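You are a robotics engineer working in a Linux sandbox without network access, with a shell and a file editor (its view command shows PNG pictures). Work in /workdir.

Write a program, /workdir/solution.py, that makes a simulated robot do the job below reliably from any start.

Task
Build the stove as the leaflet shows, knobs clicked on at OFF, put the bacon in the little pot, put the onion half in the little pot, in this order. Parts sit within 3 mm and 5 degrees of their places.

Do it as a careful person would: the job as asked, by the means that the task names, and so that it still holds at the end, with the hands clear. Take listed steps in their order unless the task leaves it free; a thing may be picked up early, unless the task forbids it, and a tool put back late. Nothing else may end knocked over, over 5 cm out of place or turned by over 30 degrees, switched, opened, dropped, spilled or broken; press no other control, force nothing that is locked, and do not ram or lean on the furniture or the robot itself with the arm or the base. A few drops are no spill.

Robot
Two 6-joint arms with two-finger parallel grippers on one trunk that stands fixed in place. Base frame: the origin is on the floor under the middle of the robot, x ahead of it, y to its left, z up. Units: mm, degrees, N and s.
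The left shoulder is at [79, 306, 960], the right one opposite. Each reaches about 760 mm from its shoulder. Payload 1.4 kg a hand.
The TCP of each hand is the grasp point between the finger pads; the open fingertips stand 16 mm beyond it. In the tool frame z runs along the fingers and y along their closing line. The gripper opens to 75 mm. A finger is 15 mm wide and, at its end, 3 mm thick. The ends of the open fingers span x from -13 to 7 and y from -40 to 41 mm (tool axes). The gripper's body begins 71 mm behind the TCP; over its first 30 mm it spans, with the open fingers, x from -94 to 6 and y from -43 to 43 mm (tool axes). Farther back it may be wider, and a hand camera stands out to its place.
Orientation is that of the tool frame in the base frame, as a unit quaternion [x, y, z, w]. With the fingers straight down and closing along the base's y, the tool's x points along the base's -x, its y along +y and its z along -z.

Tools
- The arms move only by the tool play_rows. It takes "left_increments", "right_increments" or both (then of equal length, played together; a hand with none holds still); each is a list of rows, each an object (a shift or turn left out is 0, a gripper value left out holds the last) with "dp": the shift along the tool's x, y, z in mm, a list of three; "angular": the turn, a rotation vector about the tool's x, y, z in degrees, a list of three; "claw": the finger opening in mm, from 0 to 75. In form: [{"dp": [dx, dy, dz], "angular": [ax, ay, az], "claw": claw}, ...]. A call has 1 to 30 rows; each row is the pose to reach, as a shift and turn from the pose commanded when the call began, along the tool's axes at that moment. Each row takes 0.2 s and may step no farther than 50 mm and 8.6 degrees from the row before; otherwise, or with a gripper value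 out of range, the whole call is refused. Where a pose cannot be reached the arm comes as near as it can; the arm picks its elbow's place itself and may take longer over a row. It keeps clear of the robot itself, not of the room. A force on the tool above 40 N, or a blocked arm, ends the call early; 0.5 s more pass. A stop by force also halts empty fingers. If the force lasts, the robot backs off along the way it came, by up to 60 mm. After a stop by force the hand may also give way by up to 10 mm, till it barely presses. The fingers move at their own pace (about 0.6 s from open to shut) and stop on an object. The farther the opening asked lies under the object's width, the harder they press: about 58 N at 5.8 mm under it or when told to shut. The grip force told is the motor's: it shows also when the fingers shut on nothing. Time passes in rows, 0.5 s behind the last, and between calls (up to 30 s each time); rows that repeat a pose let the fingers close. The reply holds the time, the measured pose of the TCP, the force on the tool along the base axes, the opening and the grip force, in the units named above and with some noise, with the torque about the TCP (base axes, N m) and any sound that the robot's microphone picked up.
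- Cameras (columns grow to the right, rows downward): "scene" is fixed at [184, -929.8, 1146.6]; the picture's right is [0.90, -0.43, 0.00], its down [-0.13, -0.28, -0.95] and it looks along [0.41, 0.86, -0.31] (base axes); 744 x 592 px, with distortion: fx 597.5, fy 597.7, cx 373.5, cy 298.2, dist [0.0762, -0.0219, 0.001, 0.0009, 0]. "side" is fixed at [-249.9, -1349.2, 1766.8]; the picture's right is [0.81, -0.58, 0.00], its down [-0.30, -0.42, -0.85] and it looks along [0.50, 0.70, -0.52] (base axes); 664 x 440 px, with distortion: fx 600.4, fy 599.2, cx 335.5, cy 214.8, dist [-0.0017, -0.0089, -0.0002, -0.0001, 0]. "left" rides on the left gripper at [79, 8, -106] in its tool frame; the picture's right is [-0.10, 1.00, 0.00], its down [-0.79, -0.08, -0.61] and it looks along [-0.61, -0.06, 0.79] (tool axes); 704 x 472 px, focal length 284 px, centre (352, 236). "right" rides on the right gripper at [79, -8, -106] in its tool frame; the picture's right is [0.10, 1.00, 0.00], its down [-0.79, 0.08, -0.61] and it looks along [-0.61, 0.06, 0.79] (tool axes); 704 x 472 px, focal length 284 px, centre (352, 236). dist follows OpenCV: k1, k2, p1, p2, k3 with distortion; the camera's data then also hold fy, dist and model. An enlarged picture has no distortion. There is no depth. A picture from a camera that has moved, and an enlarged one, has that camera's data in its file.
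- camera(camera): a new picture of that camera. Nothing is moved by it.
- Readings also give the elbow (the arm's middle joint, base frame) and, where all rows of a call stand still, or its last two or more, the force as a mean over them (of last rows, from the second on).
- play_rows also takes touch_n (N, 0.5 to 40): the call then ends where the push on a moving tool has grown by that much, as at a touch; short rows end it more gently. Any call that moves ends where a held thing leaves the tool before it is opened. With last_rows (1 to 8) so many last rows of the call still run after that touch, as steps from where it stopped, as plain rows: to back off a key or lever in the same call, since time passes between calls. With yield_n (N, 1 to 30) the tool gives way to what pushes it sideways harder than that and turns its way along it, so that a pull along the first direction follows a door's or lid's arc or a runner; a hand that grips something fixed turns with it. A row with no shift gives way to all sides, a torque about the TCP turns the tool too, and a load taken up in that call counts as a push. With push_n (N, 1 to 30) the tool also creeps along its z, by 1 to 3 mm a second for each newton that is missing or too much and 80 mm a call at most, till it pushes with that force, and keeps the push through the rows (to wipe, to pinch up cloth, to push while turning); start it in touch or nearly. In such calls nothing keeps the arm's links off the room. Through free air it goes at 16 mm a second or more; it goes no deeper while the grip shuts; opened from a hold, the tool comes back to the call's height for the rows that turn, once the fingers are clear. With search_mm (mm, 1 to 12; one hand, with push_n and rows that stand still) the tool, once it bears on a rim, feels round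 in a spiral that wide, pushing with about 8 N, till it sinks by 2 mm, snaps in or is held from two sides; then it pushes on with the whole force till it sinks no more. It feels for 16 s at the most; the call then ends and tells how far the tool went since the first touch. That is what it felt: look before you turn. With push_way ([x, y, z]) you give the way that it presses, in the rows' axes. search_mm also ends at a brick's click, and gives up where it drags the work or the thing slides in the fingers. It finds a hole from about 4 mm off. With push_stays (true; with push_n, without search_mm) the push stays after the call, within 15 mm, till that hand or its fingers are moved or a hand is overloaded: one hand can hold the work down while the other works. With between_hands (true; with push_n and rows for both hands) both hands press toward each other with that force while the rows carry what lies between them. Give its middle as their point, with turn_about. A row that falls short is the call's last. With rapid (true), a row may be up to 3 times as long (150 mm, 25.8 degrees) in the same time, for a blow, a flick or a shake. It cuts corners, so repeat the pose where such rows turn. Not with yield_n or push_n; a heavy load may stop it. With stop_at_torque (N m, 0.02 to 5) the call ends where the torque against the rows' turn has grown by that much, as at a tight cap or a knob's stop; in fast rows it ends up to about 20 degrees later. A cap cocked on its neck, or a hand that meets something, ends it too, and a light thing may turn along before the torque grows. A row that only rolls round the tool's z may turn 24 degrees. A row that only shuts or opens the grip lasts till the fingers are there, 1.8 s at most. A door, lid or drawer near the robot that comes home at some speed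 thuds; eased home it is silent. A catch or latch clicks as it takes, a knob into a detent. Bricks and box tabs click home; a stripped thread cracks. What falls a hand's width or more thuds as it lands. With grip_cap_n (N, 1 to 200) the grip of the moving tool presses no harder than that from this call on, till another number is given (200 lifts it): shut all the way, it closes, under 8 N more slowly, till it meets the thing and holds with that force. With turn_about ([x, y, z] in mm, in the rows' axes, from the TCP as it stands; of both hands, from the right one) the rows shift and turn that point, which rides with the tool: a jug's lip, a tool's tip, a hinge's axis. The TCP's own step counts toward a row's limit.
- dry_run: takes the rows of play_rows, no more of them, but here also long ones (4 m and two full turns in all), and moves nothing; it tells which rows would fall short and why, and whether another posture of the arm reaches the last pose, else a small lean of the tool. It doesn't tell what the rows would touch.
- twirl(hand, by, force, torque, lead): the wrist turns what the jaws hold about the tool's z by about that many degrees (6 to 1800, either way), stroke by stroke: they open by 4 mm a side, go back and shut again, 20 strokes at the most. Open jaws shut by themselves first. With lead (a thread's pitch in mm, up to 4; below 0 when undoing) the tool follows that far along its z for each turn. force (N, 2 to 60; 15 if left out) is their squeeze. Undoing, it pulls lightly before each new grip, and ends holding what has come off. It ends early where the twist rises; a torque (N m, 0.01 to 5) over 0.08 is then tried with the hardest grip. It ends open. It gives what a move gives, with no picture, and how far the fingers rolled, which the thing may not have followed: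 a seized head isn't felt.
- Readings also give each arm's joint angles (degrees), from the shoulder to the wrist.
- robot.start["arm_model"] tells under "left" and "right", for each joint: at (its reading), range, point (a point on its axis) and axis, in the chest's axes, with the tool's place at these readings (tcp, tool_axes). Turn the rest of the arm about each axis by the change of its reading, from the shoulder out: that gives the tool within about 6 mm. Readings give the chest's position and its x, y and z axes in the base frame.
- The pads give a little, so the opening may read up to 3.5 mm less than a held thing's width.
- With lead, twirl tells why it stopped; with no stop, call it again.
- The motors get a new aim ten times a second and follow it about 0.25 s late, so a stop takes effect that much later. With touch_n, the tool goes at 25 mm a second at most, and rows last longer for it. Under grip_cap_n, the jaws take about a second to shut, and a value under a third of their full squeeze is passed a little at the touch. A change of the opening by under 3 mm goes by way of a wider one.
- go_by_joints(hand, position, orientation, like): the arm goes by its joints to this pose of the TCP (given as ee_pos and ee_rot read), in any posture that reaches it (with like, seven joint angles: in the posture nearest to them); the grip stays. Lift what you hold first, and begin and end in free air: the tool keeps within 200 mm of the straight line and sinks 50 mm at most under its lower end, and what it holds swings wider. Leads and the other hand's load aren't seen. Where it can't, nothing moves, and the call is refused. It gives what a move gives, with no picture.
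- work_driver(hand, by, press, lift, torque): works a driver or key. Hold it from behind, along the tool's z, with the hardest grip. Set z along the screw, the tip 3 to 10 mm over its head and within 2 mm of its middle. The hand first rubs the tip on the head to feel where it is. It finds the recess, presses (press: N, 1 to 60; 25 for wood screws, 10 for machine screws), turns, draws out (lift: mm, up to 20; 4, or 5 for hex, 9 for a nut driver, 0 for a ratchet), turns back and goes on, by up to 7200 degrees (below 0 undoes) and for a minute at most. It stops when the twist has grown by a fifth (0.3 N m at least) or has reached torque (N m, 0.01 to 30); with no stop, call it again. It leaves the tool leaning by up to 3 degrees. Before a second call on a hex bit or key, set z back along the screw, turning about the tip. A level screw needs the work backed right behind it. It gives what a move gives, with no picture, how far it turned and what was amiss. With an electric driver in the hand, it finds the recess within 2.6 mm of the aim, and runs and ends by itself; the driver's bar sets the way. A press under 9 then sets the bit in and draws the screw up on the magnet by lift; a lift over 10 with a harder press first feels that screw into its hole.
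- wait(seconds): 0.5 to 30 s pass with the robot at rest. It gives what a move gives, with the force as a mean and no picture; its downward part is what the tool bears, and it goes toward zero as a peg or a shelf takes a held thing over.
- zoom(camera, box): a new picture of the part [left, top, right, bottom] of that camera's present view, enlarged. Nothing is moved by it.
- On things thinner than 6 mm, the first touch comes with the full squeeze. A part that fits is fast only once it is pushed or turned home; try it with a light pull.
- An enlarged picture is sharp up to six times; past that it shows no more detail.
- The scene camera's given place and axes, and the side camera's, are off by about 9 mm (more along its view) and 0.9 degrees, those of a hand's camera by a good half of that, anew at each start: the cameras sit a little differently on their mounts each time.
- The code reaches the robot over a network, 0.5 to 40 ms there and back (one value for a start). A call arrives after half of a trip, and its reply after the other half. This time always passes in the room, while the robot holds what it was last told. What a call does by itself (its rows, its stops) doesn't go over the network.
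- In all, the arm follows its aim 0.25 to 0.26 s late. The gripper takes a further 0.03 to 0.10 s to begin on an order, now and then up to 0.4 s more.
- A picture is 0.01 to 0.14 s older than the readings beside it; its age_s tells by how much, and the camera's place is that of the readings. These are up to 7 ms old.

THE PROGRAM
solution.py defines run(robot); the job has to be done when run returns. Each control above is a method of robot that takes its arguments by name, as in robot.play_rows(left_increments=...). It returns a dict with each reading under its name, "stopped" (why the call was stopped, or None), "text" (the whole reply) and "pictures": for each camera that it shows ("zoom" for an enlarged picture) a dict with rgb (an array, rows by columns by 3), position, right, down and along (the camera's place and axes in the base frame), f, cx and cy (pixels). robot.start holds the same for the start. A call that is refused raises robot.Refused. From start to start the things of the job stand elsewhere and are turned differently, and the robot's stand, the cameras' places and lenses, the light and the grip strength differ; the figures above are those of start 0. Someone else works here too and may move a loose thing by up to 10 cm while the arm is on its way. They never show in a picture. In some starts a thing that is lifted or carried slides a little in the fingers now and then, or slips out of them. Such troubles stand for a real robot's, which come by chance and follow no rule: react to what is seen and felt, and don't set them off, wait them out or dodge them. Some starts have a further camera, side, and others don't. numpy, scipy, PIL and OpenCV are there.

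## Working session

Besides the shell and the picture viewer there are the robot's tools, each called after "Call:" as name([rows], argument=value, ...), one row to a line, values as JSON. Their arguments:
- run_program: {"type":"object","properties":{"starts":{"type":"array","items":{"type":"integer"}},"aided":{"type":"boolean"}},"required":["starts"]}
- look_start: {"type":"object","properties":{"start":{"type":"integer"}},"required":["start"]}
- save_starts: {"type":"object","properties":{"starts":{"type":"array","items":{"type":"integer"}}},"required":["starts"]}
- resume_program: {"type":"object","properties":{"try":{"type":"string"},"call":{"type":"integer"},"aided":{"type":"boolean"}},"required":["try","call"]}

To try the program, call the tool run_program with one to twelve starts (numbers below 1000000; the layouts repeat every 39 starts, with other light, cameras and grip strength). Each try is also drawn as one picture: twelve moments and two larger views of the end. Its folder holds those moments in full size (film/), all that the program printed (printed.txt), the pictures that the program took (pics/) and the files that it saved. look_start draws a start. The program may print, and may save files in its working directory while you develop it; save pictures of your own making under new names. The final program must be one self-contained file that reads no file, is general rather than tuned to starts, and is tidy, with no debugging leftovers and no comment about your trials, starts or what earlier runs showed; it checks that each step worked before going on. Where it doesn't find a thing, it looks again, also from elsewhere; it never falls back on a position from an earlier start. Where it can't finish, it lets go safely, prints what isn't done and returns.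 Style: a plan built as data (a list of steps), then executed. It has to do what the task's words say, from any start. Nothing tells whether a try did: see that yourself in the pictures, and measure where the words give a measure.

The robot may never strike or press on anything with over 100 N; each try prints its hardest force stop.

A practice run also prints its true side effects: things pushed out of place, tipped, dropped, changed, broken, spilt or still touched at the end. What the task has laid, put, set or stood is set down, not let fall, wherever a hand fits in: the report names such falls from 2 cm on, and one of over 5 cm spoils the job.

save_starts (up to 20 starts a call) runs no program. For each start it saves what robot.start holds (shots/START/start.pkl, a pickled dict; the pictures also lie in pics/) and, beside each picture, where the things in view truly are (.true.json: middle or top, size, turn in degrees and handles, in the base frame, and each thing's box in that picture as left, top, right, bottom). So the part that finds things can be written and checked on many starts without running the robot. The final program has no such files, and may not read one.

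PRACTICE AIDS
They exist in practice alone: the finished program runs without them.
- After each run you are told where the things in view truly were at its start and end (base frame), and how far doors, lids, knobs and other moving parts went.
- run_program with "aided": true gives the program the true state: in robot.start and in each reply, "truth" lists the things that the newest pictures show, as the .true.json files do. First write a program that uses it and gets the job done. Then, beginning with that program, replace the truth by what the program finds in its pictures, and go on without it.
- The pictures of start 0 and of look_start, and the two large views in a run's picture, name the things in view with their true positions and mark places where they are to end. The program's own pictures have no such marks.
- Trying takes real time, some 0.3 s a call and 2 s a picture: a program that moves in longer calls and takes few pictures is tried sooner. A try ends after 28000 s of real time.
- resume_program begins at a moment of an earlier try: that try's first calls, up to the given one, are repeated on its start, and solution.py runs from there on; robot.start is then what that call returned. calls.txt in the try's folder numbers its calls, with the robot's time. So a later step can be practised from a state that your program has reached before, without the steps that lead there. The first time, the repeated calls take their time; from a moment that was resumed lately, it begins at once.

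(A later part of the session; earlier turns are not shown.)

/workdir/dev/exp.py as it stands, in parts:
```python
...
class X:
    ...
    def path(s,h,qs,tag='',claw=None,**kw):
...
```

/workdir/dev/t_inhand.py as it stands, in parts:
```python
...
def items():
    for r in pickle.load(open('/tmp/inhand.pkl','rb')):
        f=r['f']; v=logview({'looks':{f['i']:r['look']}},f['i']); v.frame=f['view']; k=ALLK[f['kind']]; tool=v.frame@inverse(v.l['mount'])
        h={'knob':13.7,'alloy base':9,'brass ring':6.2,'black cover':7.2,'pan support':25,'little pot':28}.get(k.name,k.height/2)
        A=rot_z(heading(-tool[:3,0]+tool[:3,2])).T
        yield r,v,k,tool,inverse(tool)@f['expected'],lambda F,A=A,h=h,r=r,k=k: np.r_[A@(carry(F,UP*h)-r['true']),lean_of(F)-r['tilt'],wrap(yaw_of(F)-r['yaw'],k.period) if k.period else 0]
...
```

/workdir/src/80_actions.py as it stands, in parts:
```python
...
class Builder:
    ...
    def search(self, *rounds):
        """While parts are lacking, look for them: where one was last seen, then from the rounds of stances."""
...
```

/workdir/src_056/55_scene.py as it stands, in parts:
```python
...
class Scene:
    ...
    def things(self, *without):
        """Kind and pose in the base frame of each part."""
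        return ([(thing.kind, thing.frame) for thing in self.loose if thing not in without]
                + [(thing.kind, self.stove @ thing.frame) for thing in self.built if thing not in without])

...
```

Call:
run_program(starts=[351,491,492,518,567,356,365,429,434,444], aided=true)

```text
start 351: the program ran to its end; ended at 188 s after 95 calls; force stops 0; side effects: none; picture: runs/057_start351/film.png
truly, at the start (base frame, mm): table stove middle [632.0, 76.0, 775.0], turned -88.0 degrees; alloy ring base middle [485.0, 305.0, 758.0], turned -90.0 degrees; brass flame ring middle [456.0, 82.0, 746.0], turned -32.0 degrees; black flame cover middle [498.0, -145.0, 756.0], turned 89.0 degrees; pan support middle [478.0, 448.0, 774.0], turned -68.0 degrees; alloy ring base middle [466.0, 210.0, 749.0], turned 96.0 degrees; brass flame ring middle [465.0, -63.0, 746.0], turned 143.0 degrees; black flame cover middle [605.0, -153.0, 756.0], turned 65.0 degrees; pan support middle [670.0, 448.0, 774.0], turned -45.0 degrees; little pot middle [693.0, -378.0, 776.0], turned 139.0 degrees; stove knob middle [449.0, -246.0, 762.0], turned 13.0 degrees; stove knob middle [525.0, -262.0, 762.0], turned 9.0 degrees; bacon middle [418.0, -318.0, 758.0], turned 14.0 degrees; little pot top [693.0, -374.0, 752.0], turned -41.0 degrees; onion half middle [541.0, -363.0, 763.0], turned -166.0 degrees; stove grate board middle [600.0, 390.0, 759.0], turned -90.0 degrees
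truly, at the end (base frame, mm): table stove middle [632.0, 76.0, 775.0], turned -88.0 degrees; alloy ring base middle [485.0, 305.0, 758.0], turned -90.0 degrees; brass flame ring middle [456.0, 82.0, 746.0], turned -32.0 degrees; black flame cover middle [498.0, -145.0, 756.0], turned 89.0 degrees; pan support middle [478.0, 448.0, 774.0], turned -68.0 degrees; alloy ring base middle [466.0, 210.0, 749.0], turned 96.0 degrees; brass flame ring middle [465.0, -63.0, 746.0], turned 143.0 degrees; black flame cover middle [605.0, -153.0, 756.0], turned 65.0 degrees; pan support middle [670.0, 448.0, 774.0], turned -45.0 degrees; little pot middle [693.0, -379.0, 776.0], turned 139.0 degrees; stove knob middle [558.0, 28.0, 809.0], turned -87.0 degrees; stove knob middle [554.0, 118.0, 809.0], turned -87.0 degrees; bacon middle [418.0, -318.0, 758.0], turned 14.0 degrees; little pot top [693.0, -374.0, 752.0], turned -41.0 degrees; onion half middle [541.0, -363.0, 763.0], turned -166.0 degrees; little pot board middle [600.0, -240.0, 759.0], turned -90.0 degrees

start 491: the program ran to its end; ended at 172 s after 75 calls; force stops 0; side effects: none; picture: runs/057_start491/film.png
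truly, at the start (base frame, mm): table stove middle [435.0, 125.0, 775.0], turned -90.0 degrees; alloy ring base middle [282.0, 56.0, 749.0], turned -8.0 degrees; brass flame ring middle [395.0, 342.0, 755.0], turned -13.0 degrees; black flame cover middle [265.0, 187.0, 747.0], turned 134.0 degrees; pan support middle [292.0, 555.0, 773.0], turned 105.0 degrees; alloy ring base middle [233.0, 316.0, 756.0], turned 30.0 degrees; brass flame ring middle [350.0, -122.0, 755.0], turned 87.0 degrees; black flame cover middle [513.0, -106.0, 756.0], turned 147.0 degrees; pan support middle [471.0, 499.0, 774.0], turned -45.0 degrees; little pot middle [475.0, -290.0, 777.0], turned -70.0 degrees; stove knob middle [275.0, -178.0, 762.0], turned -90.0 degrees; stove knob middle [343.0, -178.0, 762.0], turned -90.0 degrees; bacon middle [225.0, -240.0, 759.0], turned 34.0 degrees; little pot top [475.0, -290.0, 753.0], turned 110.0 degrees; onion half middle [326.0, -311.0, 763.0], turned 95.0 degrees; little pot board middle [400.0, -190.0, 759.0], turned -90.0 degrees
truly, at the end (base frame, mm): table stove middle [435.0, 125.0, 775.0], turned -90.0 degrees; alloy ring base middle [282.0, 56.0, 749.0], turned -8.0 degrees; brass flame ring middle [395.0, 342.0, 755.0], turned -13.0 degrees; black flame cover middle [265.0, 187.0, 747.0], turned 134.0 degrees; pan support middle [292.0, 555.0, 773.0], turned 105.0 degrees; alloy ring base middle [233.0, 316.0, 756.0], turned 30.0 degrees; brass flame ring middle [350.0, -122.0, 755.0], turned 87.0 degrees; black flame cover middle [513.0, -106.0, 756.0], turned 147.0 degrees; pan support middle [471.0, 499.0, 774.0], turned -45.0 degrees; little pot middle [475.0, -290.0, 777.0], turned -70.0 degrees; stove knob middle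 [359.0, 170.0, 809.0], turned -89.0 degrees; stove knob middle [359.0, 80.0, 809.0], turned -92.0 degrees; bacon middle [225.0, -240.0, 759.0], turned 34.0 degrees; little pot top [475.0, -290.0, 753.0], turned 110.0 degrees; onion half middle [326.0, -311.0, 763.0], turned 95.0 degrees; stove grate board middle [402.0, 441.0, 759.0], turned -90.0 degrees

start 492: the program ran to its end; ended at 158 s after 70 calls; force stops 0; side effects: none; picture: runs/057_start492/film.png
truly, at the start (base frame, mm): table stove middle [485.0, 125.0, 775.0], turned -90.0 degrees; alloy ring base middle [304.0, 325.0, 758.0], turned -104.0 degrees; brass flame ring middle [530.0, 355.0, 755.0], turned -90.0 degrees; black flame cover middle [299.0, 33.0, 747.0], turned -40.0 degrees; pan support middle [324.0, 575.0, 771.0], turned -152.0 degrees; alloy ring base middle [294.0, 206.0, 749.0], turned -42.0 degrees; brass flame ring middle [311.0, -95.0, 755.0], turned 132.0 degrees; black flame cover middle [316.0, -278.0, 756.0], turned -157.0 degrees; pan support middle [520.0, 498.0, 774.0], turned -45.0 degrees; little pot middle [551.0, -267.0, 777.0], turned 72.0 degrees; stove knob middle [339.0, -177.0, 762.0], turned -19.0 degrees; stove knob middle [413.0, -206.0, 762.0], turned 46.0 degrees; bacon middle [387.0, -357.0, 758.0], turned 26.0 degrees; little pot top [551.0, -267.0, 753.0], turned -108.0 degrees; onion half middle [411.0, -281.0, 763.0], turned -90.0 degrees; stove grate board middle [450.0, 440.0, 759.0], turned -90.0 degrees
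truly, at the end (base frame, mm): table stove middle [485.0, 125.0, 775.0], turned -90.0 degrees; alloy ring base middle [304.0, 325.0, 758.0], turned -104.0 degrees; brass flame ring middle [530.0, 355.0, 755.0], turned -90.0 degrees; black flame cover middle [299.0, 33.0, 747.0], turned -40.0 degrees; pan support middle [324.0, 575.0, 771.0], turned -152.0 degrees; alloy ring base middle [294.0, 206.0, 749.0], turned -42.0 degrees; brass flame ring middle [311.0, -95.0, 755.0], turned 132.0 degrees; black flame cover middle [316.0, -278.0, 756.0], turned -157.0 degrees; pan support middle [520.0, 498.0, 774.0], turned -45.0 degrees; little pot middle [551.0, -267.0, 777.0], turned 72.0 degrees; stove knob middle [409.0, 170.0, 809.0], turned -90.0 degrees; stove knob middle [409.0, 80.0, 809.0], turned -91.0 degrees; bacon middle [387.0, -357.0, 758.0], turned 26.0 degrees; little pot top [551.0, -267.0, 753.0], turned -108.0 degrees; onion half middle [411.0, -281.0, 763.0], turned -90.0 degrees; little pot board middle [463.0, -206.0, 759.0], turned -90.0 degrees

start 518: the program ran to its end; ended at 166 s after 77 calls; force stops 0; side effects: none; picture: runs/057_start518/film.png
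truly, at the start (base frame, mm): table stove middle [435.0, 275.0, 775.0], turned -90.0 degrees; alloy ring base middle [228.0, 430.0, 749.0], turned -135.0 degrees; brass flame ring middle [391.0, 495.0, 755.0], turned -46.0 degrees; black flame cover middle [461.0, 30.0, 756.0], turned 143.0 degrees; pan support middle [283.0, 681.0, 774.0], turned 109.0 degrees; alloy ring base middle [264.0, 307.0, 749.0], turned 143.0 degrees; brass flame ring middle [282.0, 52.0, 755.0], turned -90.0 degrees; black flame cover middle [261.0, 149.0, 747.0], turned 157.0 degrees; pan support middle [470.0, 648.0, 774.0], turned -45.0 degrees; little pot middle [481.0, -139.0, 777.0], turned -166.0 degrees; stove knob middle [247.0, -49.0, 762.0], turned -123.0 degrees; stove knob middle [343.0, -28.0, 762.0], turned -90.0 degrees; bacon middle [263.0, -188.0, 758.0], turned -13.0 degrees; little pot top [481.0, -139.0, 753.0], turned 14.0 degrees; onion half middle [348.0, -115.0, 763.0], turned -90.0 degrees; little pot board middle [400.0, -40.0, 759.0], turned -90.0 degrees
truly, at the end (base frame, mm): table stove middle [435.0, 275.0, 775.0], turned -90.0 degrees; alloy ring base middle [228.0, 430.0, 749.0], turned -135.0 degrees; brass flame ring middle [391.0, 495.0, 755.0], turned -46.0 degrees; black flame cover middle [461.0, 30.0, 756.0], turned 143.0 degrees; pan support middle [283.0, 681.0, 774.0], turned 109.0 degrees; alloy ring base middle [264.0, 307.0, 749.0], turned 143.0 degrees; brass flame ring middle [282.0, 52.0, 755.0], turned -90.0 degrees; black flame cover middle [261.0, 149.0, 747.0], turned 157.0 degrees; pan support middle [470.0, 648.0, 774.0], turned -45.0 degrees; little pot middle [481.0, -139.0, 777.0], turned -166.0 degrees; stove knob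 middle [359.0, 230.0, 809.0], turned -90.0 degrees; stove knob middle [359.0, 320.0, 809.0], turned -91.0 degrees; bacon middle [263.0, -188.0, 758.0], turned -13.0 degrees; little pot top [481.0, -139.0, 753.0], turned 14.0 degrees; onion half middle [348.0, -115.0, 763.0], turned -90.0 degrees; little pot board middle [400.0, -40.0, 759.0], turned -90.0 degrees

start 567: the program ran to its end; ended at 191 s after 97 calls; force stops 0; side effects: none; picture: runs/057_start567/film.png
truly, at the start (base frame, mm): table stove middle [535.0, 125.0, 775.0], turned -90.0 degrees; alloy ring base middle [364.0, 56.0, 749.0], turned 53.0 degrees; brass flame ring middle [600.0, 370.0, 755.0], turned -88.0 degrees; black flame cover middle [571.0, -97.0, 756.0], turned -54.0 degrees; pan support middle [409.0, 542.0, 774.0], turned -46.0 degrees; alloy ring base middle [324.0, 188.0, 749.0], turned 179.0 degrees; brass flame ring middle [346.0, -59.0, 752.0], turned -107.0 degrees; black flame cover middle [464.0, -256.0, 756.0], turned 180.0 degrees; pan support middle [580.0, 484.0, 774.0], turned -89.0 degrees; little pot middle [568.0, -238.0, 777.0], turned -90.0 degrees; stove knob middle [322.0, -205.0, 753.0], turned 121.0 degrees; stove knob middle [406.0, -154.0, 762.0], turned 130.0 degrees; bacon middle [378.0, -265.0, 762.0], turned -78.0 degrees; little pot top [568.0, -238.0, 753.0], turned 90.0 degrees; onion half middle [397.0, -338.0, 759.0], turned -98.0 degrees; stove grate board middle [500.0, 440.0, 759.0], turned -90.0 degrees
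truly, at the end (base frame, mm): table stove middle [535.0, 125.0, 775.0], turned -90.0 degrees; alloy ring base middle [364.0, 56.0, 749.0], turned 53.0 degrees; brass flame ring middle [600.0, 370.0, 755.0], turned -88.0 degrees; black flame cover middle [571.0, -97.0, 756.0], turned -54.0 degrees; pan support middle [409.0, 542.0, 774.0], turned -46.0 degrees; alloy ring base middle [324.0, 188.0, 749.0], turned 179.0 degrees; brass flame ring middle [346.0, -59.0, 752.0], turned -107.0 degrees; black flame cover middle [464.0, -256.0, 756.0], turned 180.0 degrees; pan support middle [580.0, 484.0, 774.0], turned -89.0 degrees; little pot middle [568.0, -238.0, 777.0], turned -90.0 degrees; stove knob middle [459.0, 80.0, 809.0], turned -92.0 degrees; stove knob middle [459.0, 170.0, 809.0], turned -91.0 degrees; bacon middle [378.0, -265.0, 762.0], turned -78.0 degrees; little pot top [568.0, -238.0, 753.0], turned 90.0 degrees; onion half middle [397.0, -338.0, 759.0], turned -98.0 degrees; little pot board middle [500.0, -190.0, 759.0], turned -90.0 degrees

start 356: the program ran to its end; ended at 148 s after 67 calls; force stops 0; side effects: none; picture: runs/057_start356/film.png
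truly, at the start (base frame, mm): table stove middle [535.0, 275.0, 775.0], turned -90.0 degrees; alloy ring base middle [360.0, 299.0, 749.0], turned -110.0 degrees; brass flame ring middle [341.0, 398.0, 746.0], turned 134.0 degrees; black flame cover middle [517.0, 29.0, 756.0], turned 27.0 degrees; pan support middle [378.0, 702.0, 772.0], turned 146.0 degrees; alloy ring base middle [564.0, 508.0, 758.0], turned -178.0 degrees; brass flame ring middle [382.0, -158.0, 755.0], turned -90.0 degrees; black flame cover middle [622.0, 2.0, 756.0], turned -101.0 degrees; pan support middle [570.0, 648.0, 774.0], turned -45.0 degrees; little pot middle [583.0, -139.0, 777.0], turned -145.0 degrees; stove knob middle [353.0, -33.0, 762.0], turned -138.0 degrees; stove knob middle [447.0, -40.0, 762.0], turned -91.0 degrees; bacon middle [314.0, -93.0, 755.0], turned -85.0 degrees; little pot top [583.0, -139.0, 753.0], turned 35.0 degrees; onion half middle [450.0, -127.0, 763.0], turned -91.0 degrees; little pot board middle [504.0, -53.0, 759.0], turned -91.0 degrees
truly, at the end (base frame, mm): table stove middle [535.0, 275.0, 775.0], turned -90.0 degrees; alloy ring base middle [360.0, 299.0, 749.0], turned -110.0 degrees; brass flame ring middle [341.0, 398.0, 746.0], turned 134.0 degrees; black flame cover middle [517.0, 29.0, 756.0], turned 27.0 degrees; pan support middle [378.0, 702.0, 772.0], turned 146.0 degrees; alloy ring base middle [564.0, 508.0, 758.0], turned -178.0 degrees; brass flame ring middle [382.0, -158.0, 755.0], turned -90.0 degrees; black flame cover middle [622.0, 2.0, 756.0], turned -101.0 degrees; pan support middle [570.0, 648.0, 774.0], turned -45.0 degrees; little pot middle [583.0, -139.0, 777.0], turned -145.0 degrees; stove knob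 middle [459.0, 320.0, 809.0], turned -91.0 degrees; stove knob middle [459.0, 230.0, 809.0], turned -91.0 degrees; bacon middle [314.0, -93.0, 755.0], turned -85.0 degrees; little pot top [583.0, -139.0, 753.0], turned 35.0 degrees; onion half middle [450.0, -127.0, 763.0], turned -91.0 degrees; little pot board middle [504.0, -53.0, 759.0], turned -91.0 degrees

start 365: the program ran to its end; ended at 161 s after 77 calls; force stops 0; side effects: none; picture: runs/057_start365/film.png
truly, at the start (base frame, mm): table stove middle [535.0, 125.0, 775.0], turned -90.0 degrees; alloy ring base middle [366.0, 278.0, 749.0], turned -99.0 degrees; brass flame ring middle [589.0, 332.0, 755.0], turned -6.0 degrees; black flame cover middle [470.0, -98.0, 756.0], turned -90.0 degrees; pan support middle [412.0, 498.0, 774.0], turned -45.0 degrees; alloy ring base middle [360.0, 185.0, 749.0], turned 157.0 degrees; brass flame ring middle [377.0, -161.0, 755.0], turned -4.0 degrees; black flame cover middle [362.0, 53.0, 747.0], turned -12.0 degrees; pan support middle [583.0, 543.0, 774.0], turned 85.0 degrees; little pot middle [568.0, -238.0, 777.0], turned -90.0 degrees; stove knob middle [295.0, -82.0, 753.0], turned -161.0 degrees; stove knob middle [443.0, -178.0, 762.0], turned -90.0 degrees; bacon middle [377.0, -225.0, 762.0], turned -161.0 degrees; little pot top [568.0, -238.0, 753.0], turned 90.0 degrees; onion half middle [448.0, -265.0, 763.0], turned -90.0 degrees; little pot board middle [500.0, -190.0, 759.0], turned -90.0 degrees
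truly, at the end (base frame, mm): table stove middle [535.0, 125.0, 775.0], turned -90.0 degrees; alloy ring base middle [366.0, 278.0, 749.0], turned -99.0 degrees; brass flame ring middle [589.0, 332.0, 755.0], turned -6.0 degrees; black flame cover middle [470.0, -98.0, 756.0], turned -90.0 degrees; pan support middle [412.0, 498.0, 774.0], turned -45.0 degrees; alloy ring base middle [360.0, 185.0, 749.0], turned 157.0 degrees; brass flame ring middle [377.0, -161.0, 755.0], turned -4.0 degrees; black flame cover middle [362.0, 53.0, 747.0], turned -12.0 degrees; pan support middle [583.0, 543.0, 774.0], turned 85.0 degrees; little pot middle [568.0, -238.0, 777.0], turned -90.0 degrees; stove knob middle [459.0, 170.0, 809.0], turned -91.0 degrees; stove knob middle [459.0, 80.0, 809.0], turned -91.0 degrees; bacon middle [377.0, -225.0, 762.0], turned -161.0 degrees; little pot top [568.0, -238.0, 753.0], turned 90.0 degrees; onion half middle [448.0, -265.0, 763.0], turned -90.0 degrees; little pot board middle [500.0, -190.0, 759.0], turned -90.0 degrees

start 429: the program ran to its end; ended at 230 s after 112 calls; force stops 0; side effects: none; picture: runs/057_start429/film.png
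truly, at the start (base frame, mm): table stove middle [632.0, 75.0, 775.0], turned -88.0 degrees; alloy ring base middle [485.0, 305.0, 758.0], turned -90.0 degrees; brass flame ring middle [456.0, 82.0, 746.0], turned -32.0 degrees; black flame cover middle [498.0, -145.0, 756.0], turned 89.0 degrees; pan support middle [478.0, 448.0, 774.0], turned -69.0 degrees; alloy ring base middle [466.0, 210.0, 749.0], turned 96.0 degrees; brass flame ring middle [465.0, -63.0, 746.0], turned 143.0 degrees; black flame cover middle [605.0, -153.0, 756.0], turned 65.0 degrees; pan support middle [670.0, 448.0, 774.0], turned -45.0 degrees; little pot middle [693.0, -379.0, 776.0], turned 139.0 degrees; stove knob middle [449.0, -246.0, 762.0], turned 13.0 degrees; stove knob middle [525.0, -262.0, 762.0], turned 9.0 degrees; bacon middle [417.0, -318.0, 758.0], turned 14.0 degrees; little pot top [693.0, -375.0, 752.0], turned -41.0 degrees; onion half middle [541.0, -363.0, 763.0], turned -166.0 degrees; little pot board middle [600.0, -240.0, 759.0], turned -90.0 degrees
truly, at the end (base frame, mm): table stove middle [632.0, 75.0, 775.0], turned -88.0 degrees; alloy ring base middle [485.0, 305.0, 758.0], turned -90.0 degrees; brass flame ring middle [456.0, 82.0, 746.0], turned -32.0 degrees; black flame cover middle [498.0, -145.0, 756.0], turned 89.0 degrees; pan support middle [478.0, 448.0, 774.0], turned -69.0 degrees; alloy ring base middle [466.0, 210.0, 749.0], turned 96.0 degrees; brass flame ring middle [465.0, -63.0, 746.0], turned 143.0 degrees; black flame cover middle [605.0, -153.0, 756.0], turned 65.0 degrees; pan support middle [670.0, 448.0, 774.0], turned -45.0 degrees; little pot middle [693.0, -379.0, 776.0], turned 139.0 degrees; stove knob middle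 [558.0, 28.0, 809.0], turned -88.0 degrees; stove knob middle [554.0, 117.0, 809.0], turned -87.0 degrees; bacon middle [417.0, -318.0, 758.0], turned 14.0 degrees; little pot top [693.0, -375.0, 752.0], turned -41.0 degrees; onion half middle [541.0, -363.0, 763.0], turned -166.0 degrees; little pot board middle [600.0, -240.0, 759.0], turned -90.0 degrees

start 434: the program ran to its end; ended at 168 s after 78 calls; force stops 0; side effects: none; picture: runs/057_start434/film.png
truly, at the start (base frame, mm): table stove middle [535.0, 275.0, 775.0], turned -90.0 degrees; alloy ring base middle [361.0, 299.0, 749.0], turned -110.0 degrees; brass flame ring middle [341.0, 398.0, 746.0], turned 134.0 degrees; black flame cover middle [517.0, 29.0, 756.0], turned 27.0 degrees; pan support middle [378.0, 702.0, 772.0], turned 146.0 degrees; alloy ring base middle [564.0, 508.0, 758.0], turned -178.0 degrees; brass flame ring middle [382.0, -158.0, 755.0], turned -90.0 degrees; black flame cover middle [622.0, 1.0, 756.0], turned -101.0 degrees; pan support middle [570.0, 648.0, 774.0], turned -45.0 degrees; little pot middle [583.0, -139.0, 777.0], turned -145.0 degrees; stove knob middle [353.0, -33.0, 762.0], turned -138.0 degrees; stove knob middle [447.0, -40.0, 762.0], turned -91.0 degrees; bacon middle [314.0, -93.0, 755.0], turned -85.0 degrees; little pot top [583.0, -139.0, 753.0], turned 35.0 degrees; onion half middle [450.0, -127.0, 763.0], turned -91.0 degrees; stove grate board middle [500.0, 590.0, 759.0], turned -90.0 degrees
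truly, at the end (base frame, mm): table stove middle [535.0, 275.0, 775.0], turned -90.0 degrees; alloy ring base middle [361.0, 299.0, 749.0], turned -110.0 degrees; brass flame ring middle [341.0, 398.0, 746.0], turned 134.0 degrees; black flame cover middle [517.0, 29.0, 756.0], turned 27.0 degrees; pan support middle [378.0, 702.0, 772.0], turned 146.0 degrees; alloy ring base middle [564.0, 508.0, 758.0], turned -178.0 degrees; brass flame ring middle [382.0, -158.0, 755.0], turned -90.0 degrees; black flame cover middle [622.0, 1.0, 756.0], turned -101.0 degrees; pan support middle [570.0, 648.0, 774.0], turned -45.0 degrees; little pot middle [583.0, -139.0, 777.0], turned -145.0 degrees; stove knob middle [459.0, 320.0, 809.0], turned -91.0 degrees; stove knob middle [459.0, 230.0, 809.0], turned -90.0 degrees; bacon middle [314.0, -93.0, 755.0], turned -85.0 degrees; little pot top [583.0, -139.0, 753.0], turned 35.0 degrees; onion half middle [450.0, -127.0, 763.0], turned -91.0 degrees; little pot board middle [503.0, -53.0, 759.0], turned -91.0 degrees

start 444: the program ran to its end; ended at 161 s after 78 calls; force stops 0; side effects: none; picture: runs/057_start444/film.png
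truly, at the start (base frame, mm): table stove middle [485.0, 225.0, 775.0], turned -90.0 degrees; alloy ring base middle [353.0, 511.0, 758.0], turned -96.0 degrees; brass flame ring middle [572.0, 437.0, 755.0], turned 118.0 degrees; black flame cover middle [302.0, 146.0, 747.0], turned 104.0 degrees; pan support middle [354.0, 630.0, 774.0], turned -178.0 degrees; alloy ring base middle [427.0, 455.0, 758.0], turned -90.0 degrees; brass flame ring middle [314.0, 303.0, 746.0], turned 30.0 degrees; black flame cover middle [551.0, 2.0, 756.0], turned -62.0 degrees; pan support middle [520.0, 696.0, 771.0], turned -14.0 degrees; little pot middle [518.0, -138.0, 777.0], turned -90.0 degrees; stove knob middle [273.0, 45.0, 753.0], turned 9.0 degrees; stove knob middle [413.0, -12.0, 762.0], turned 18.0 degrees; bacon middle [299.0, -148.0, 762.0], turned 92.0 degrees; little pot top [518.0, -138.0, 753.0], turned 90.0 degrees; onion half middle [401.0, -100.0, 763.0], turned -74.0 degrees; little pot board middle [450.0, -90.0, 759.0], turned -90.0 degrees
truly, at the end (base frame, mm): table stove middle [485.0, 225.0, 775.0], turned -90.0 degrees; alloy ring base middle [353.0, 511.0, 758.0], turned -96.0 degrees; brass flame ring middle [572.0, 437.0, 755.0], turned 118.0 degrees; black flame cover middle [302.0, 146.0, 747.0], turned 104.0 degrees; pan support middle [354.0, 630.0, 774.0], turned -178.0 degrees; alloy ring base middle [427.0, 455.0, 758.0], turned -90.0 degrees; brass flame ring middle [314.0, 303.0, 746.0], turned 30.0 degrees; black flame cover middle [551.0, 2.0, 756.0], turned -62.0 degrees; pan support middle [520.0, 696.0, 771.0], turned -14.0 degrees; little pot middle [518.0, -138.0, 777.0], turned -90.0 degrees; stove knob middle [409.0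, 180.0, 809.0], turned -90.0 degrees; stove knob middle [409.0, 270.0, 809.0], turned -90.0 degrees; bacon middle [299.0, -148.0, 762.0], turned 92.0 degrees; little pot top [518.0, -138.0, 753.0], turned 90.0 degrees; onion half middle [401.0, -100.0, 763.0], turned -74.0 degrees; little pot board middle [450.0, -90.0, 759.0], turned -90.0 degrees
```

```bash
cd /workdir; cat > dev/t_margin.py <<'EOF'
import glob,re,sys,json,numpy as np
sys.path.insert(0,'tools'); from lay import things
from collections import defaultdict
W=defaultdict(dict)
for f in sorted(glob.glob('runs/0[3-5]*/dbg.txt')):
    s=int(re.search(r'start(\d+)',f)[1])%39
    if f[5:8] in('053','054','046','047','039'): continue
    for m in re.finditer(r'^ leg (\D+?) (left|right) (\S+) tilt',open(f).read(),re.M):
        W[s][m[1]]=max(W[s].get(m[1],0),float(m[3]))
for s in sorted(W): print(s,{k[-5:]:round(v) for k,v in W[s].items() if v>24})
P=[]
for s in range(39):
    T=things(s); st=[t for t in T if t['name']=='table stove']
    B=[t['centre'] for t in T if 'board' in t['name']]
    print(s,st[0]['centre'][:2],st[0]['yaw'],[b[:2] for b in B]) if st[0]['yaw']!=-90 else None
    P+=[(t['centre'][0],t['centre'][1],t['centre'][0]-st[0]['centre'][0],t['centre'][1]-st[0]['centre'][1]) for t in T if t['name'] in('alloy ring base','bacon','black flame cover','brass flame ring','little pot','onion half','pan support','stove knob')]
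P=np.array(P); print(len(P)); print(np.percentile(P,[0,1,5,95,99,100],axis=0))
EOF
python dev/t_margin.py
```

```text
Traceback (most recent call last):
  File "/workdir/dev/t_margin.py", line 10, in <module>
    for s in sorted(W): print(s,{k[-5:]:round(v) for k,v in W[s].items() if v>24})
                                        ~~~~~^^^
OverflowError: cannot convert float infinity to integer
```

```bash
cd /workdir; sed -i 's/round(v) for/round(min(v,999)) for/; s#runs/0\[3-5\]\*/dbg#runs/0[3-5]*/dbg#' dev/t_margin.py; python dev/t_margin.py; cat dev/t_plan.py | head -50
```

```text
0 {' base': 59, ' ring': 999, 'cover': 51, 'e pot': 999, 'bacon': 39, ' half': 109}
1 {' half': 42}
2 {'knob': 52, ' base': 25}
3 {' half': 30}
4 {' half': 37}
5 {}
6 {' half': 49}
7 {' half': 28}
8 {}
9 {}
10 {' half': 26}
11 {}
12 {' half': 28}
13 {}
14 {' half': 43}
15 {}
16 {'knob': 24}
17 {}
18 {' half': 98}
19 {'bacon': 26}
20 {' half': 28}
21 {' half': 32}
22 {}
23 {}
24 {}
25 {'bacon': 999, ' half': 34}
26 {' half': 25}
27 {' half': 48}
28 {}
29 {'knob': 27, 'e pot': 37, ' half': 50}
30 {}
34 {}
36 {}
38 {}
0 [632.0, 75.0] -88.0 [[600.0, 390.0]]
2 [418.0, 173.0] 93.0 [[400.0, 490.0]]
3 [520.0, 276.0] -89.0 [[500.0, -40.0]]
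8 [500.0, 169.0] 174.0 [[500.0, 440.0]]
13 [470.0, 79.0] 89.0 [[450.0, 390.0]]
17 [443.0, 224.0] -89.0 [[400.0, -90.0]]
20 [443.0, 175.0] 3.0 [[450.0, -90.0]]
25 [483.0, 199.0] 3.0 [[504.0, 492.0]]
27 [554.0, 76.0] -89.0 [[500.0, -240.0]]
36 [468.0, 218.0] -1.0 [[450.0, -40.0]]
38 [441.0, 222.0] -89.0 [[400.0, 540.0]]
507
[[ 215.   -432.   -240.   -543.  ]
 [ 222.   -378.7  -222.88 -503.94]
 [ 260.   -296.7  -212.7  -457.7 ]
 [ 580.    612.     66.7   406.7 ]
 [ 622.    676.88   88.94  446.  ]
 [ 693.    713.    126.    471.  ]]
exec(open('/workdir/dev/load.py').read())
def truth_scene(s,off=(0,0,0)):
    S=pickle.load(open(f'/workdir/shots/{s}/start.pkl','rb')); cal=Calibration(); arms=[Arm(FakeRobot(S),h,cal) for h in SIDES]
    T=truth(s); st=[t for t in T if t['name']=='table stove'][0]; cal.put_stove(pose(rot_z(st['yaw']),(*st['centre'][:2],792))); scene=Scene(cal)
    B={t['name']:t for t in T if 'board' in t['name']}
    l,r=B.get('stove grate board'),B.get('little pot board')
    c=st['centre']
    lp=l['centre'][:2] if l else ([r['centre'][0],r['centre'][1]+630] if r else [c[0]-35,c[1]+315]); rp=r['centre'][:2] if r else [lp[0],lp[1]-630]
    scene.boards=[shift(*lp,740),shift(*rp,740)]
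    for t in T:
        if t['name'] in NAMES:
            k=NAMES[t['name']]
            if t['tilt']==90: k=BACON_ON_SIDE; t=dict(t,tilt=0,centre=t['centre'])
            R=scene.rests(k,np.array(t['centre']),t['yaw']); f=min(R,key=lambda f:abs(lean_of(f)-t['tilt'])+abs(carry(f,[0,0,k.height/2])[2]-t['centre'][2]))
            f[:3,3]+=t['centre']-carry(f,[0,0,k.height/2]); scene.loose.append(Thing(k,shift(*off)@f))
    scene.boards=[shift(*off)@b for b in scene.boards]; cal.state[:3]+=off
    return scene,arms
if __name__=='__main__':
  dx=float(([a[1:] for a in sys.argv[1:] if a[0]=='x']+[0])[0]); lim=float(([a[1:] for a in sys.argv[1:] if a[0]=='c']+[0])[0])
  for s in [int(a) for a in sys.argv[1:] if a.isdigit()]:
    scene,arms=truth_scene(s,(dx,0,0)); out=[]; t0=time.time()
    for step in PLAN[:-1]:
        cands=[t for t in scene.loose if t.kind.name==step.name]
        txt=''; worst=0
        for n in range(3):
            def goals(t): return goals_of(scene,arms,step,t)
            leg,thing=min(((plan_leg(scene,arms,t,goals(t),3),t) for t in cands),key=lambda p:p[0].cost); cands=[thing]; worst=max(worst,leg.cost)
            bl=scene.blocks(thing); a=thing.frame@leg.hold; b=scene.stove@leg.landing@leg.hold
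            g=[gaps(bl,x[None],hand_points(leg.width+8)).min() for x in (a,b)]; q=[leg.arm.joints_for(x) for x in (a,b)]
            tilt=np.degrees(np.arctan2(leg.hold[2,0],-leg.hold[2,2]))
            txt+='%s%.0f t%.0f e%.0f/%.0f g%.0f/%.0f'%(leg.arm.hand[0].upper(),leg.cost,tilt,q[0][2],q[1][2],*g)+(' l%.0f'%lean_of(leg.landing) if lean_of(leg.landing)>1 else '')+('' if leg.final else '>')
            if step.seat is None and leg.final: txt+=' d%.0f'%(leg.landing[2,3]-53.9)+' @%.0f,%.0f'%tuple((scene.stove[:3,:3]@(leg.landing-scene.pot.frame)[:3,3])[:2])
            if leg.final:
                scene.loose.remove(thing); thing.frame=leg.landing; scene.built.append(thing)
                if step.seat is None: thing.frame=pose(rot_z(yaw_of(leg.landing)),(*carry(leg.landing,UP*14)[:2],53.9))
                break
            f=scene.stove@leg.landing; thing.frame=pose(rot_z(yaw_of(f)),scene.grounded(f[None,:2,3])[0])
        if worst>lim or step.seat is None: out.append(step.name.split()[-1][:3]+':'+txt)
    print(s,'%.0fs'%(time.time()-t0),' | '.join(out),flush=True)
```

```bash
cd /workdir; grep -E "^ leg (onion half|bacon) (left|right) (inf|[6-9][0-9]\.|[0-9]{3}\.)" runs/0[3-5]*/dbg.txt | cut -c1-110; export OMP_NUM_THREADS=1 OPENBLAS_NUM_THREADS=1; (timeout 560 python dev/t_plan.py c26 $(seq 0 2 38) > /tmp/p0.txt 2>&1 &); timeout 560 python dev/t_plan.py c26 $(seq 1 2 38) > /tmp/p1.txt 2>&1; sleep 15; cat /tmp/p0.txt /tmp/p1.txt | sort -n | cut -c1-230
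```

```text
runs/030_start18/dbg.txt: leg onion half right 97.96 tilt 8.00 final False [  5.7   18.28 139.08  16.03  85.83
runs/035_start117/dbg.txt: leg onion half right 109.21 tilt 8.00 final False [ -5.05  66.3   53.45  61.39  82.
runs/051_start507/dbg.txt: leg onion half right 64.67 tilt 50.00 final True [ -6.29  41.95 118.4  -29.46  92.8
0 12s bac:R26 t-33 e151/51 g19/3 l18 d25 @-3,-27 | hal:R26 t-44 e116/49 g5/3 l18 d25 @33,8
1 10s bac:L14 t-50 e44/77 g8/3 d9 @7,-27 | hal:R12 t-47 e139/55 g3/3 d9 @21,21
2 22s bac:R15 t10 e132/65 g8/8>L5 t-0 e113/105 g8/4 d4 @-27,7 | hal:L10 t-41 e54/140 g2/4 d9 @18,-5
3 11s bac:L6 t-8 e89/52 g8/3 d4 @-27,7 | hal:L7 t-28 e64/74 g2/5 d9 @18,-5
4 9s bac:L10 t-28 e70/58 g16/3 d14 @-27,7 | hal:L9 t-44 e59/69 g3/3 d9 @29,-8
5 10s bac:L6 t-16 e82/63 g9/3 d9 @-28,7 | hal:L7 t-33 e68/78 g2/7 d9 @18,-5
6 26s bac:R24 t-8 e137/69 g7/8>R14 t-53 e130/47 g14/2 d4 @7,27 | hal:L11 t-47 e77/56 g2/3 d9 @21,-21
7 10s bac:R12 t-44 e151/53 g8/3 d4 @7,27 | hal:L11 t-44 e47/73 g3/3 d9 @21,-21
8 12s bac:L7 t-41 e59/124 g8/9 d4 @20,-20 | hal:R11 t-44 e141/63 g3/3 d9 @8,29
9 14s bac:L8 t-41 e64/86 g8/6 d4 @20,-20 | hal:R13 t-44 e146/64 g3/3 d9 @8,29
10 9s bac:L5 t-8 e57/79 g8/3 d4 @-27,7 | hal:L9 t-41 e55/113 g2/4 d9 @18,-5
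11 14s bac:L9 t-37 e57/112 g10/4 d4 @27,-7 | hal:L8 t-8 e46/86 g2/4 d9 @-18,5
12 19s bac:R17 t19 e128/96 g4/8>L5 t-8 e64/64 g8/3 d4 @-27,7 | hal:R11 t-28 e145/55 g2/3 d9 @18,-5
13 19s bac:R15 t-8 e133/87 g8/8>L5 t-0 e103/80 g8/4 d4 @-27,7 | hal:R13 t-44 e141/55 g3/3 d9 @21,21
14 9s bac:L8 t-41 e65/63 g8/3 d4 @7,-27 | hal:R12 t-47 e144/55 g2/3 d9 @21,21
15 9s bac:L6 t-16 e64/78 g8/3 d9 @-27,7 | hal:L7 t-28 e81/83 g2/5 d9 @18,-5
16 23s bac:R15 t-0 e136/106 g8/8>L5 t-8 e101/64 g8/3 d4 @-27,7 | hal:L9 t-41 e55/102 g2/4 d9 @18,-5
17 10s bac:L6 t-16 e62/92 g8/3 d9 @-27,7 | hal:L7 t-28 e60/96 g2/5 d9 @18,-5
18 12s bac:L12 t-22 e51/87 g16/2 d9 @-27,7 | hal:L9 t-41 e54/103 g2/4 d9 @18,-5
19 10s bac:L12 t-44 e52/116 g9/6 d4 @20,-20 | hal:L12 t-22 e54/99 g4/3 d14 @-13,13
20 11s bac:L6 t-16 e67/81 g10/3 d9 @-28,7 | hal:L9 t-41 e52/105 g2/4 d9 @18,-5
21 10s bac:L9 t-44 e49/74 g8/3 d4 @7,-27 | hal:R13 t-47 e133/58 g4/3 d9 @21,21
22 11s kno:L44 t19 e66/86 g-2/10 | bac:L5 t-8 e53/70 g8/3 d4 @-27,7 | hal:L7 t-28 e79/88 g2/5 d9 @18,-5
23 14s bac:L18 t-53 e51/115 g3/7 d4 @20,-20 | hal:R15 t-44 e135/82 g3/3 d9 @8,29
24 13s bac:R11 t-28 e135/61 g18/3 d14 @-20,-20 | hal:R9 t-33 e140/52 g2/7 d9 @13,13
25 16s bac:L9 t-22 e50/77 g12/3 d9 @-27,7 | hal:R19 t-8 e102/99 g2/2>L7 t-28 e85/71 g2/5 d9 @18,-5
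26 12s bac:L15 t-44 e43/84 g8/3 d4 @20,20 | hal:L13 t-44 e81/70 g3/3 d9 @8,-29
27 12s bac:R18 t-33 e150/55 g13/3 d18 @-27,-7 | hal:R10 t-41 e145/54 g2/4 d9 @18,5
28 16s kno:R27 t19 e113/88 g1/7>L7 t-0 e88/85 g4/7 | bac:L10 t-44 e55/91 g8/6 d4 @20,-20 | hal:R14 t-44 e144/64 g3/3 d9 @8,29
29 15s bac:R23 t-33 e116/51 g12/3 l18 d25 @-3,-27 | hal:R26 t-44 e110/49 g5/3 l18 d25 @33,8
30 13s bac:R12 t-44 e145/53 g8/3 d4 @7,27 | hal:L10 t-44 e53/73 g3/3 d9 @21,-21
31 13s bac:L14 t-41 e75/71 g8/3 d4 @20,20 | hal:L16 t-44 e44/69 g3/3 d9 @8,-29
32 15s bac:L7 t-33 e74/107 g8/5 d4 @27,-7 | hal:L6 t-8 e65/86 g2/4 d9 @-18,5
33 13s bac:L14 t-37 e93/62 g9/4 d4 @-7,-27 | hal:L11 t-44 e89/99 g3/3 d9 @29,8
35 14s bac:L8 t-37 e77/78 g8/4 d4 @7,-27 | hal:R15 t-44 e138/55 g3/3 d9 @21,21
37 12s bac:L6 t-16 e57/70 g8/3 d9 @-27,7 | hal:L9 t-41 e54/97 g2/4 d9 @18,-5
```

```bash
cd /workdir; for f in runs/0{40,48,50,51,55}_*/dbg.txt; do s=$(echo $f | sed -E 's/.*start([0-9]+).*/\1/'); echo "$((s%39)) ${f:5:12} $(grep -E '^ leg (onion half)' $f | awk '{printf "%s ",$5}') | $(grep -E '^ leg (bacon)' $f | awk '{printf "%s ",$4}')"; done | sort -n | awk '{m=0; for(i=3;i<=NF;i++) if($i+0>m) m=$i+0; if(m>22) print}'; awk '/STEP put the bacon/,0' runs/051_start507/dbg.txt | grep -vE "candidate|line up|kept/slid|stove |take miss" | cut -c1-190
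```

```text
0 048_start429 49.24 44.65  | 22.03 19.96 
0 050_start468 45.07 40.97  | 31.52 26.78 
0 051_start507 64.67 58.69  | 29.74 26.82 39.01 36.85 
0 055_start468 49.39 47.01  | 29.81 27.16 
0 055_start507 57.56 46.81  | 29.72 26.53 
3 040_start237 29.62 25.25  | 7.27 4.68 
4 048_start433 36.98 34.63 23.39 21.08  | 5.37 3.44 
5 040_start239 22.39 19.74 9.87 7.49  | 6.08 3.19 
6 048_start435 35.92 33.18  | 11.62 7.22 
6 050_start474 12.73 8.51  | 23.86 21.14 13.44 11.35 
9 040_start243 22.82 19.38 10.74 8.68  | 6.38 3.80 
10 040_start244 26.11 22.14 10.24 7.82  | 5.33 2.97 
12 040_start246 28.39 22.90  | 18.55 19.62 6.62 4.70 
18 040_start252 34.78 27.51 17.12 16.12  | 6.27 3.66 
18 048_start447 41.22 27.52 17.16 16.15  | 6.25 3.67 
27 048_start456 47.58 42.91  | 11.99 10.46 
29 048_start458 40.64 37.34  | 16.00 14.64 
29 050_start497 21.56 18.31  | 22.69 20.48 
29 051_start536 20.82 19.43  | 22.44 20.94 
29 055_start29/ 20.82 18.54  | 22.84 20.64 
STEP put the bacon in the little pot 680.73
 leg bacon right 29.74 tilt 22.00 final True [ -7.5   23.29 142.44 -23.79  75.7  -16.73] [ 28.06  54.6   59.48  11.78 102.15 -11.96]
   inspect #62 bacon 0.71 203 [ 0.98 -3.38  4.04 -2.54  4.98 -1.21] lean 13.80 z 745.68
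 leg bacon right 26.82 tilt 22.00 final True [ -5.84  22.75 136.79 -13.07  79.88 -16.24] [ 28.06  54.6   59.48  11.78 102.15 -11.96]
   gripped 27.90 30.00 9.60 [ 0.55 -1.81 -0.36 -0.21 -0.27 -0.5 ]
   in hand #63 bacon 0.41 124 [-1.38  0.17 -0.51  1.39  0.26  1.59] lean 35.91 z 924.69
TROUBLE the bacon does not show in the hand as it was taken
   lowered [ 7.4  -1.15  7.39 -0.32 -1.96  0.09] (-3.50 0.20 6.50)
   lowered [ 7.19 -0.83  5.9  -0.24 -1.83  0.14] (-5.00 -0.10 8.80)
STEP put the bacon in the little pot 766.98
 leg bacon right 39.01 tilt 44.00 final True [ 11.47  28.59 128.02   6.4  134.67  86.98] [25.17 63.47 48.28  9.01 91.14 -9.26]
   inspect #64 bacon 0.70 192 [-2.17 -0.74 -4.7   2.22 -1.19 -0.21] lean 17.24 z 747.05
 leg bacon right 36.85 tilt 44.00 final True [ 10.38  28.04 130.46   2.72 132.55  86.69] [25.17 63.47 48.28  9.01 91.14 -9.26]
   gripped 36.20 38.00 9.00 [ 0.62  0.93 -0.19 -0.12  0.2   0.5 ]
   in hand #65 bacon 0.74 140 [-1.11 -1.28  1.84  3.54 -2.69 -1.16] lean 21.61 z 921.50
   lowered [-1.28 -0.92  0.86 -0.01  0.17  0.06] (-0.10 -0.90 1.20)
   check #66 bacon 0.58 0 [-12.6   -1.2  -16.67  13.6   13.66 -88.47] lean 0.61 z 846.60
STEP put the onion half in the little pot 835.09
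 leg onion half right 64.67 tilt 50.00 final True [ -6.29  41.95 118.4  -29.46  92.81   2.23] [27.23 56.59 51.14 23.37 95.19  4.88]
   inspect #67 onion half 0.61 87 [-1.12 -3.13  6.44 -0.09  0.18 -0.  ] lean 0.18 z 749.59
 leg onion half right 58.69 tilt 50.00 final True [ -6.79  40.66 118.52 -28.17  92.39   1.95] [27.23 56.59 51.14 23.37 95.19  4.88]
   gripped 39.10 44 11.90 [ 0.48  0.28  0.19 -0.09 -0.08 -0.03]
   in hand #68 onion half 0.76 41 [-0.02  0.13  0.08 -0.11  0.39 -0.21] lean 0.20 z 923.02
   lowered [ 1.86  0.37  4.07 -0.08 -0.35  0.23] (0.90 0.10 1.40)
   lowered [-1.78 -1.6  -8.14 -0.7   0.87  0.22] (-4.40 -2.50 -0.30)
   check #69 onion half 0.29 0 [ -6.49  -2.51 -36.17   3.58  -2.56 -29.95] lean 4.35 z 849.57
   check #70 onion half 0.32 0 [ -7.42  -0.18 -43.7  -14.66 -14.45 -29.72] lean 20.35 z 842.13
   check #71 onion half 0.41 0 [ -2.4   -2.91 -37.02  -1.06  -0.08 -30.  ] lean 1.05 z 848.69
STEP see that the little pot still sits right 896.39
   check #72 little pot 0.62 297 [-1.82 -1.05  0.35 -0.4  -0.2  -3.35] lean 0.45 z 842.99
      TRUE little pot [-3.   -0.74] z 870.00 yaw -3.00 tilt 0
   check #73 little pot 0.71 278 [-1.81  0.96 -0.59 -0.1   0.15 -2.69] lean 0.18 z 842.04
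      TRUE little pot [-3.   -0.74] z 870.00 yaw -3.00 tilt 0
```

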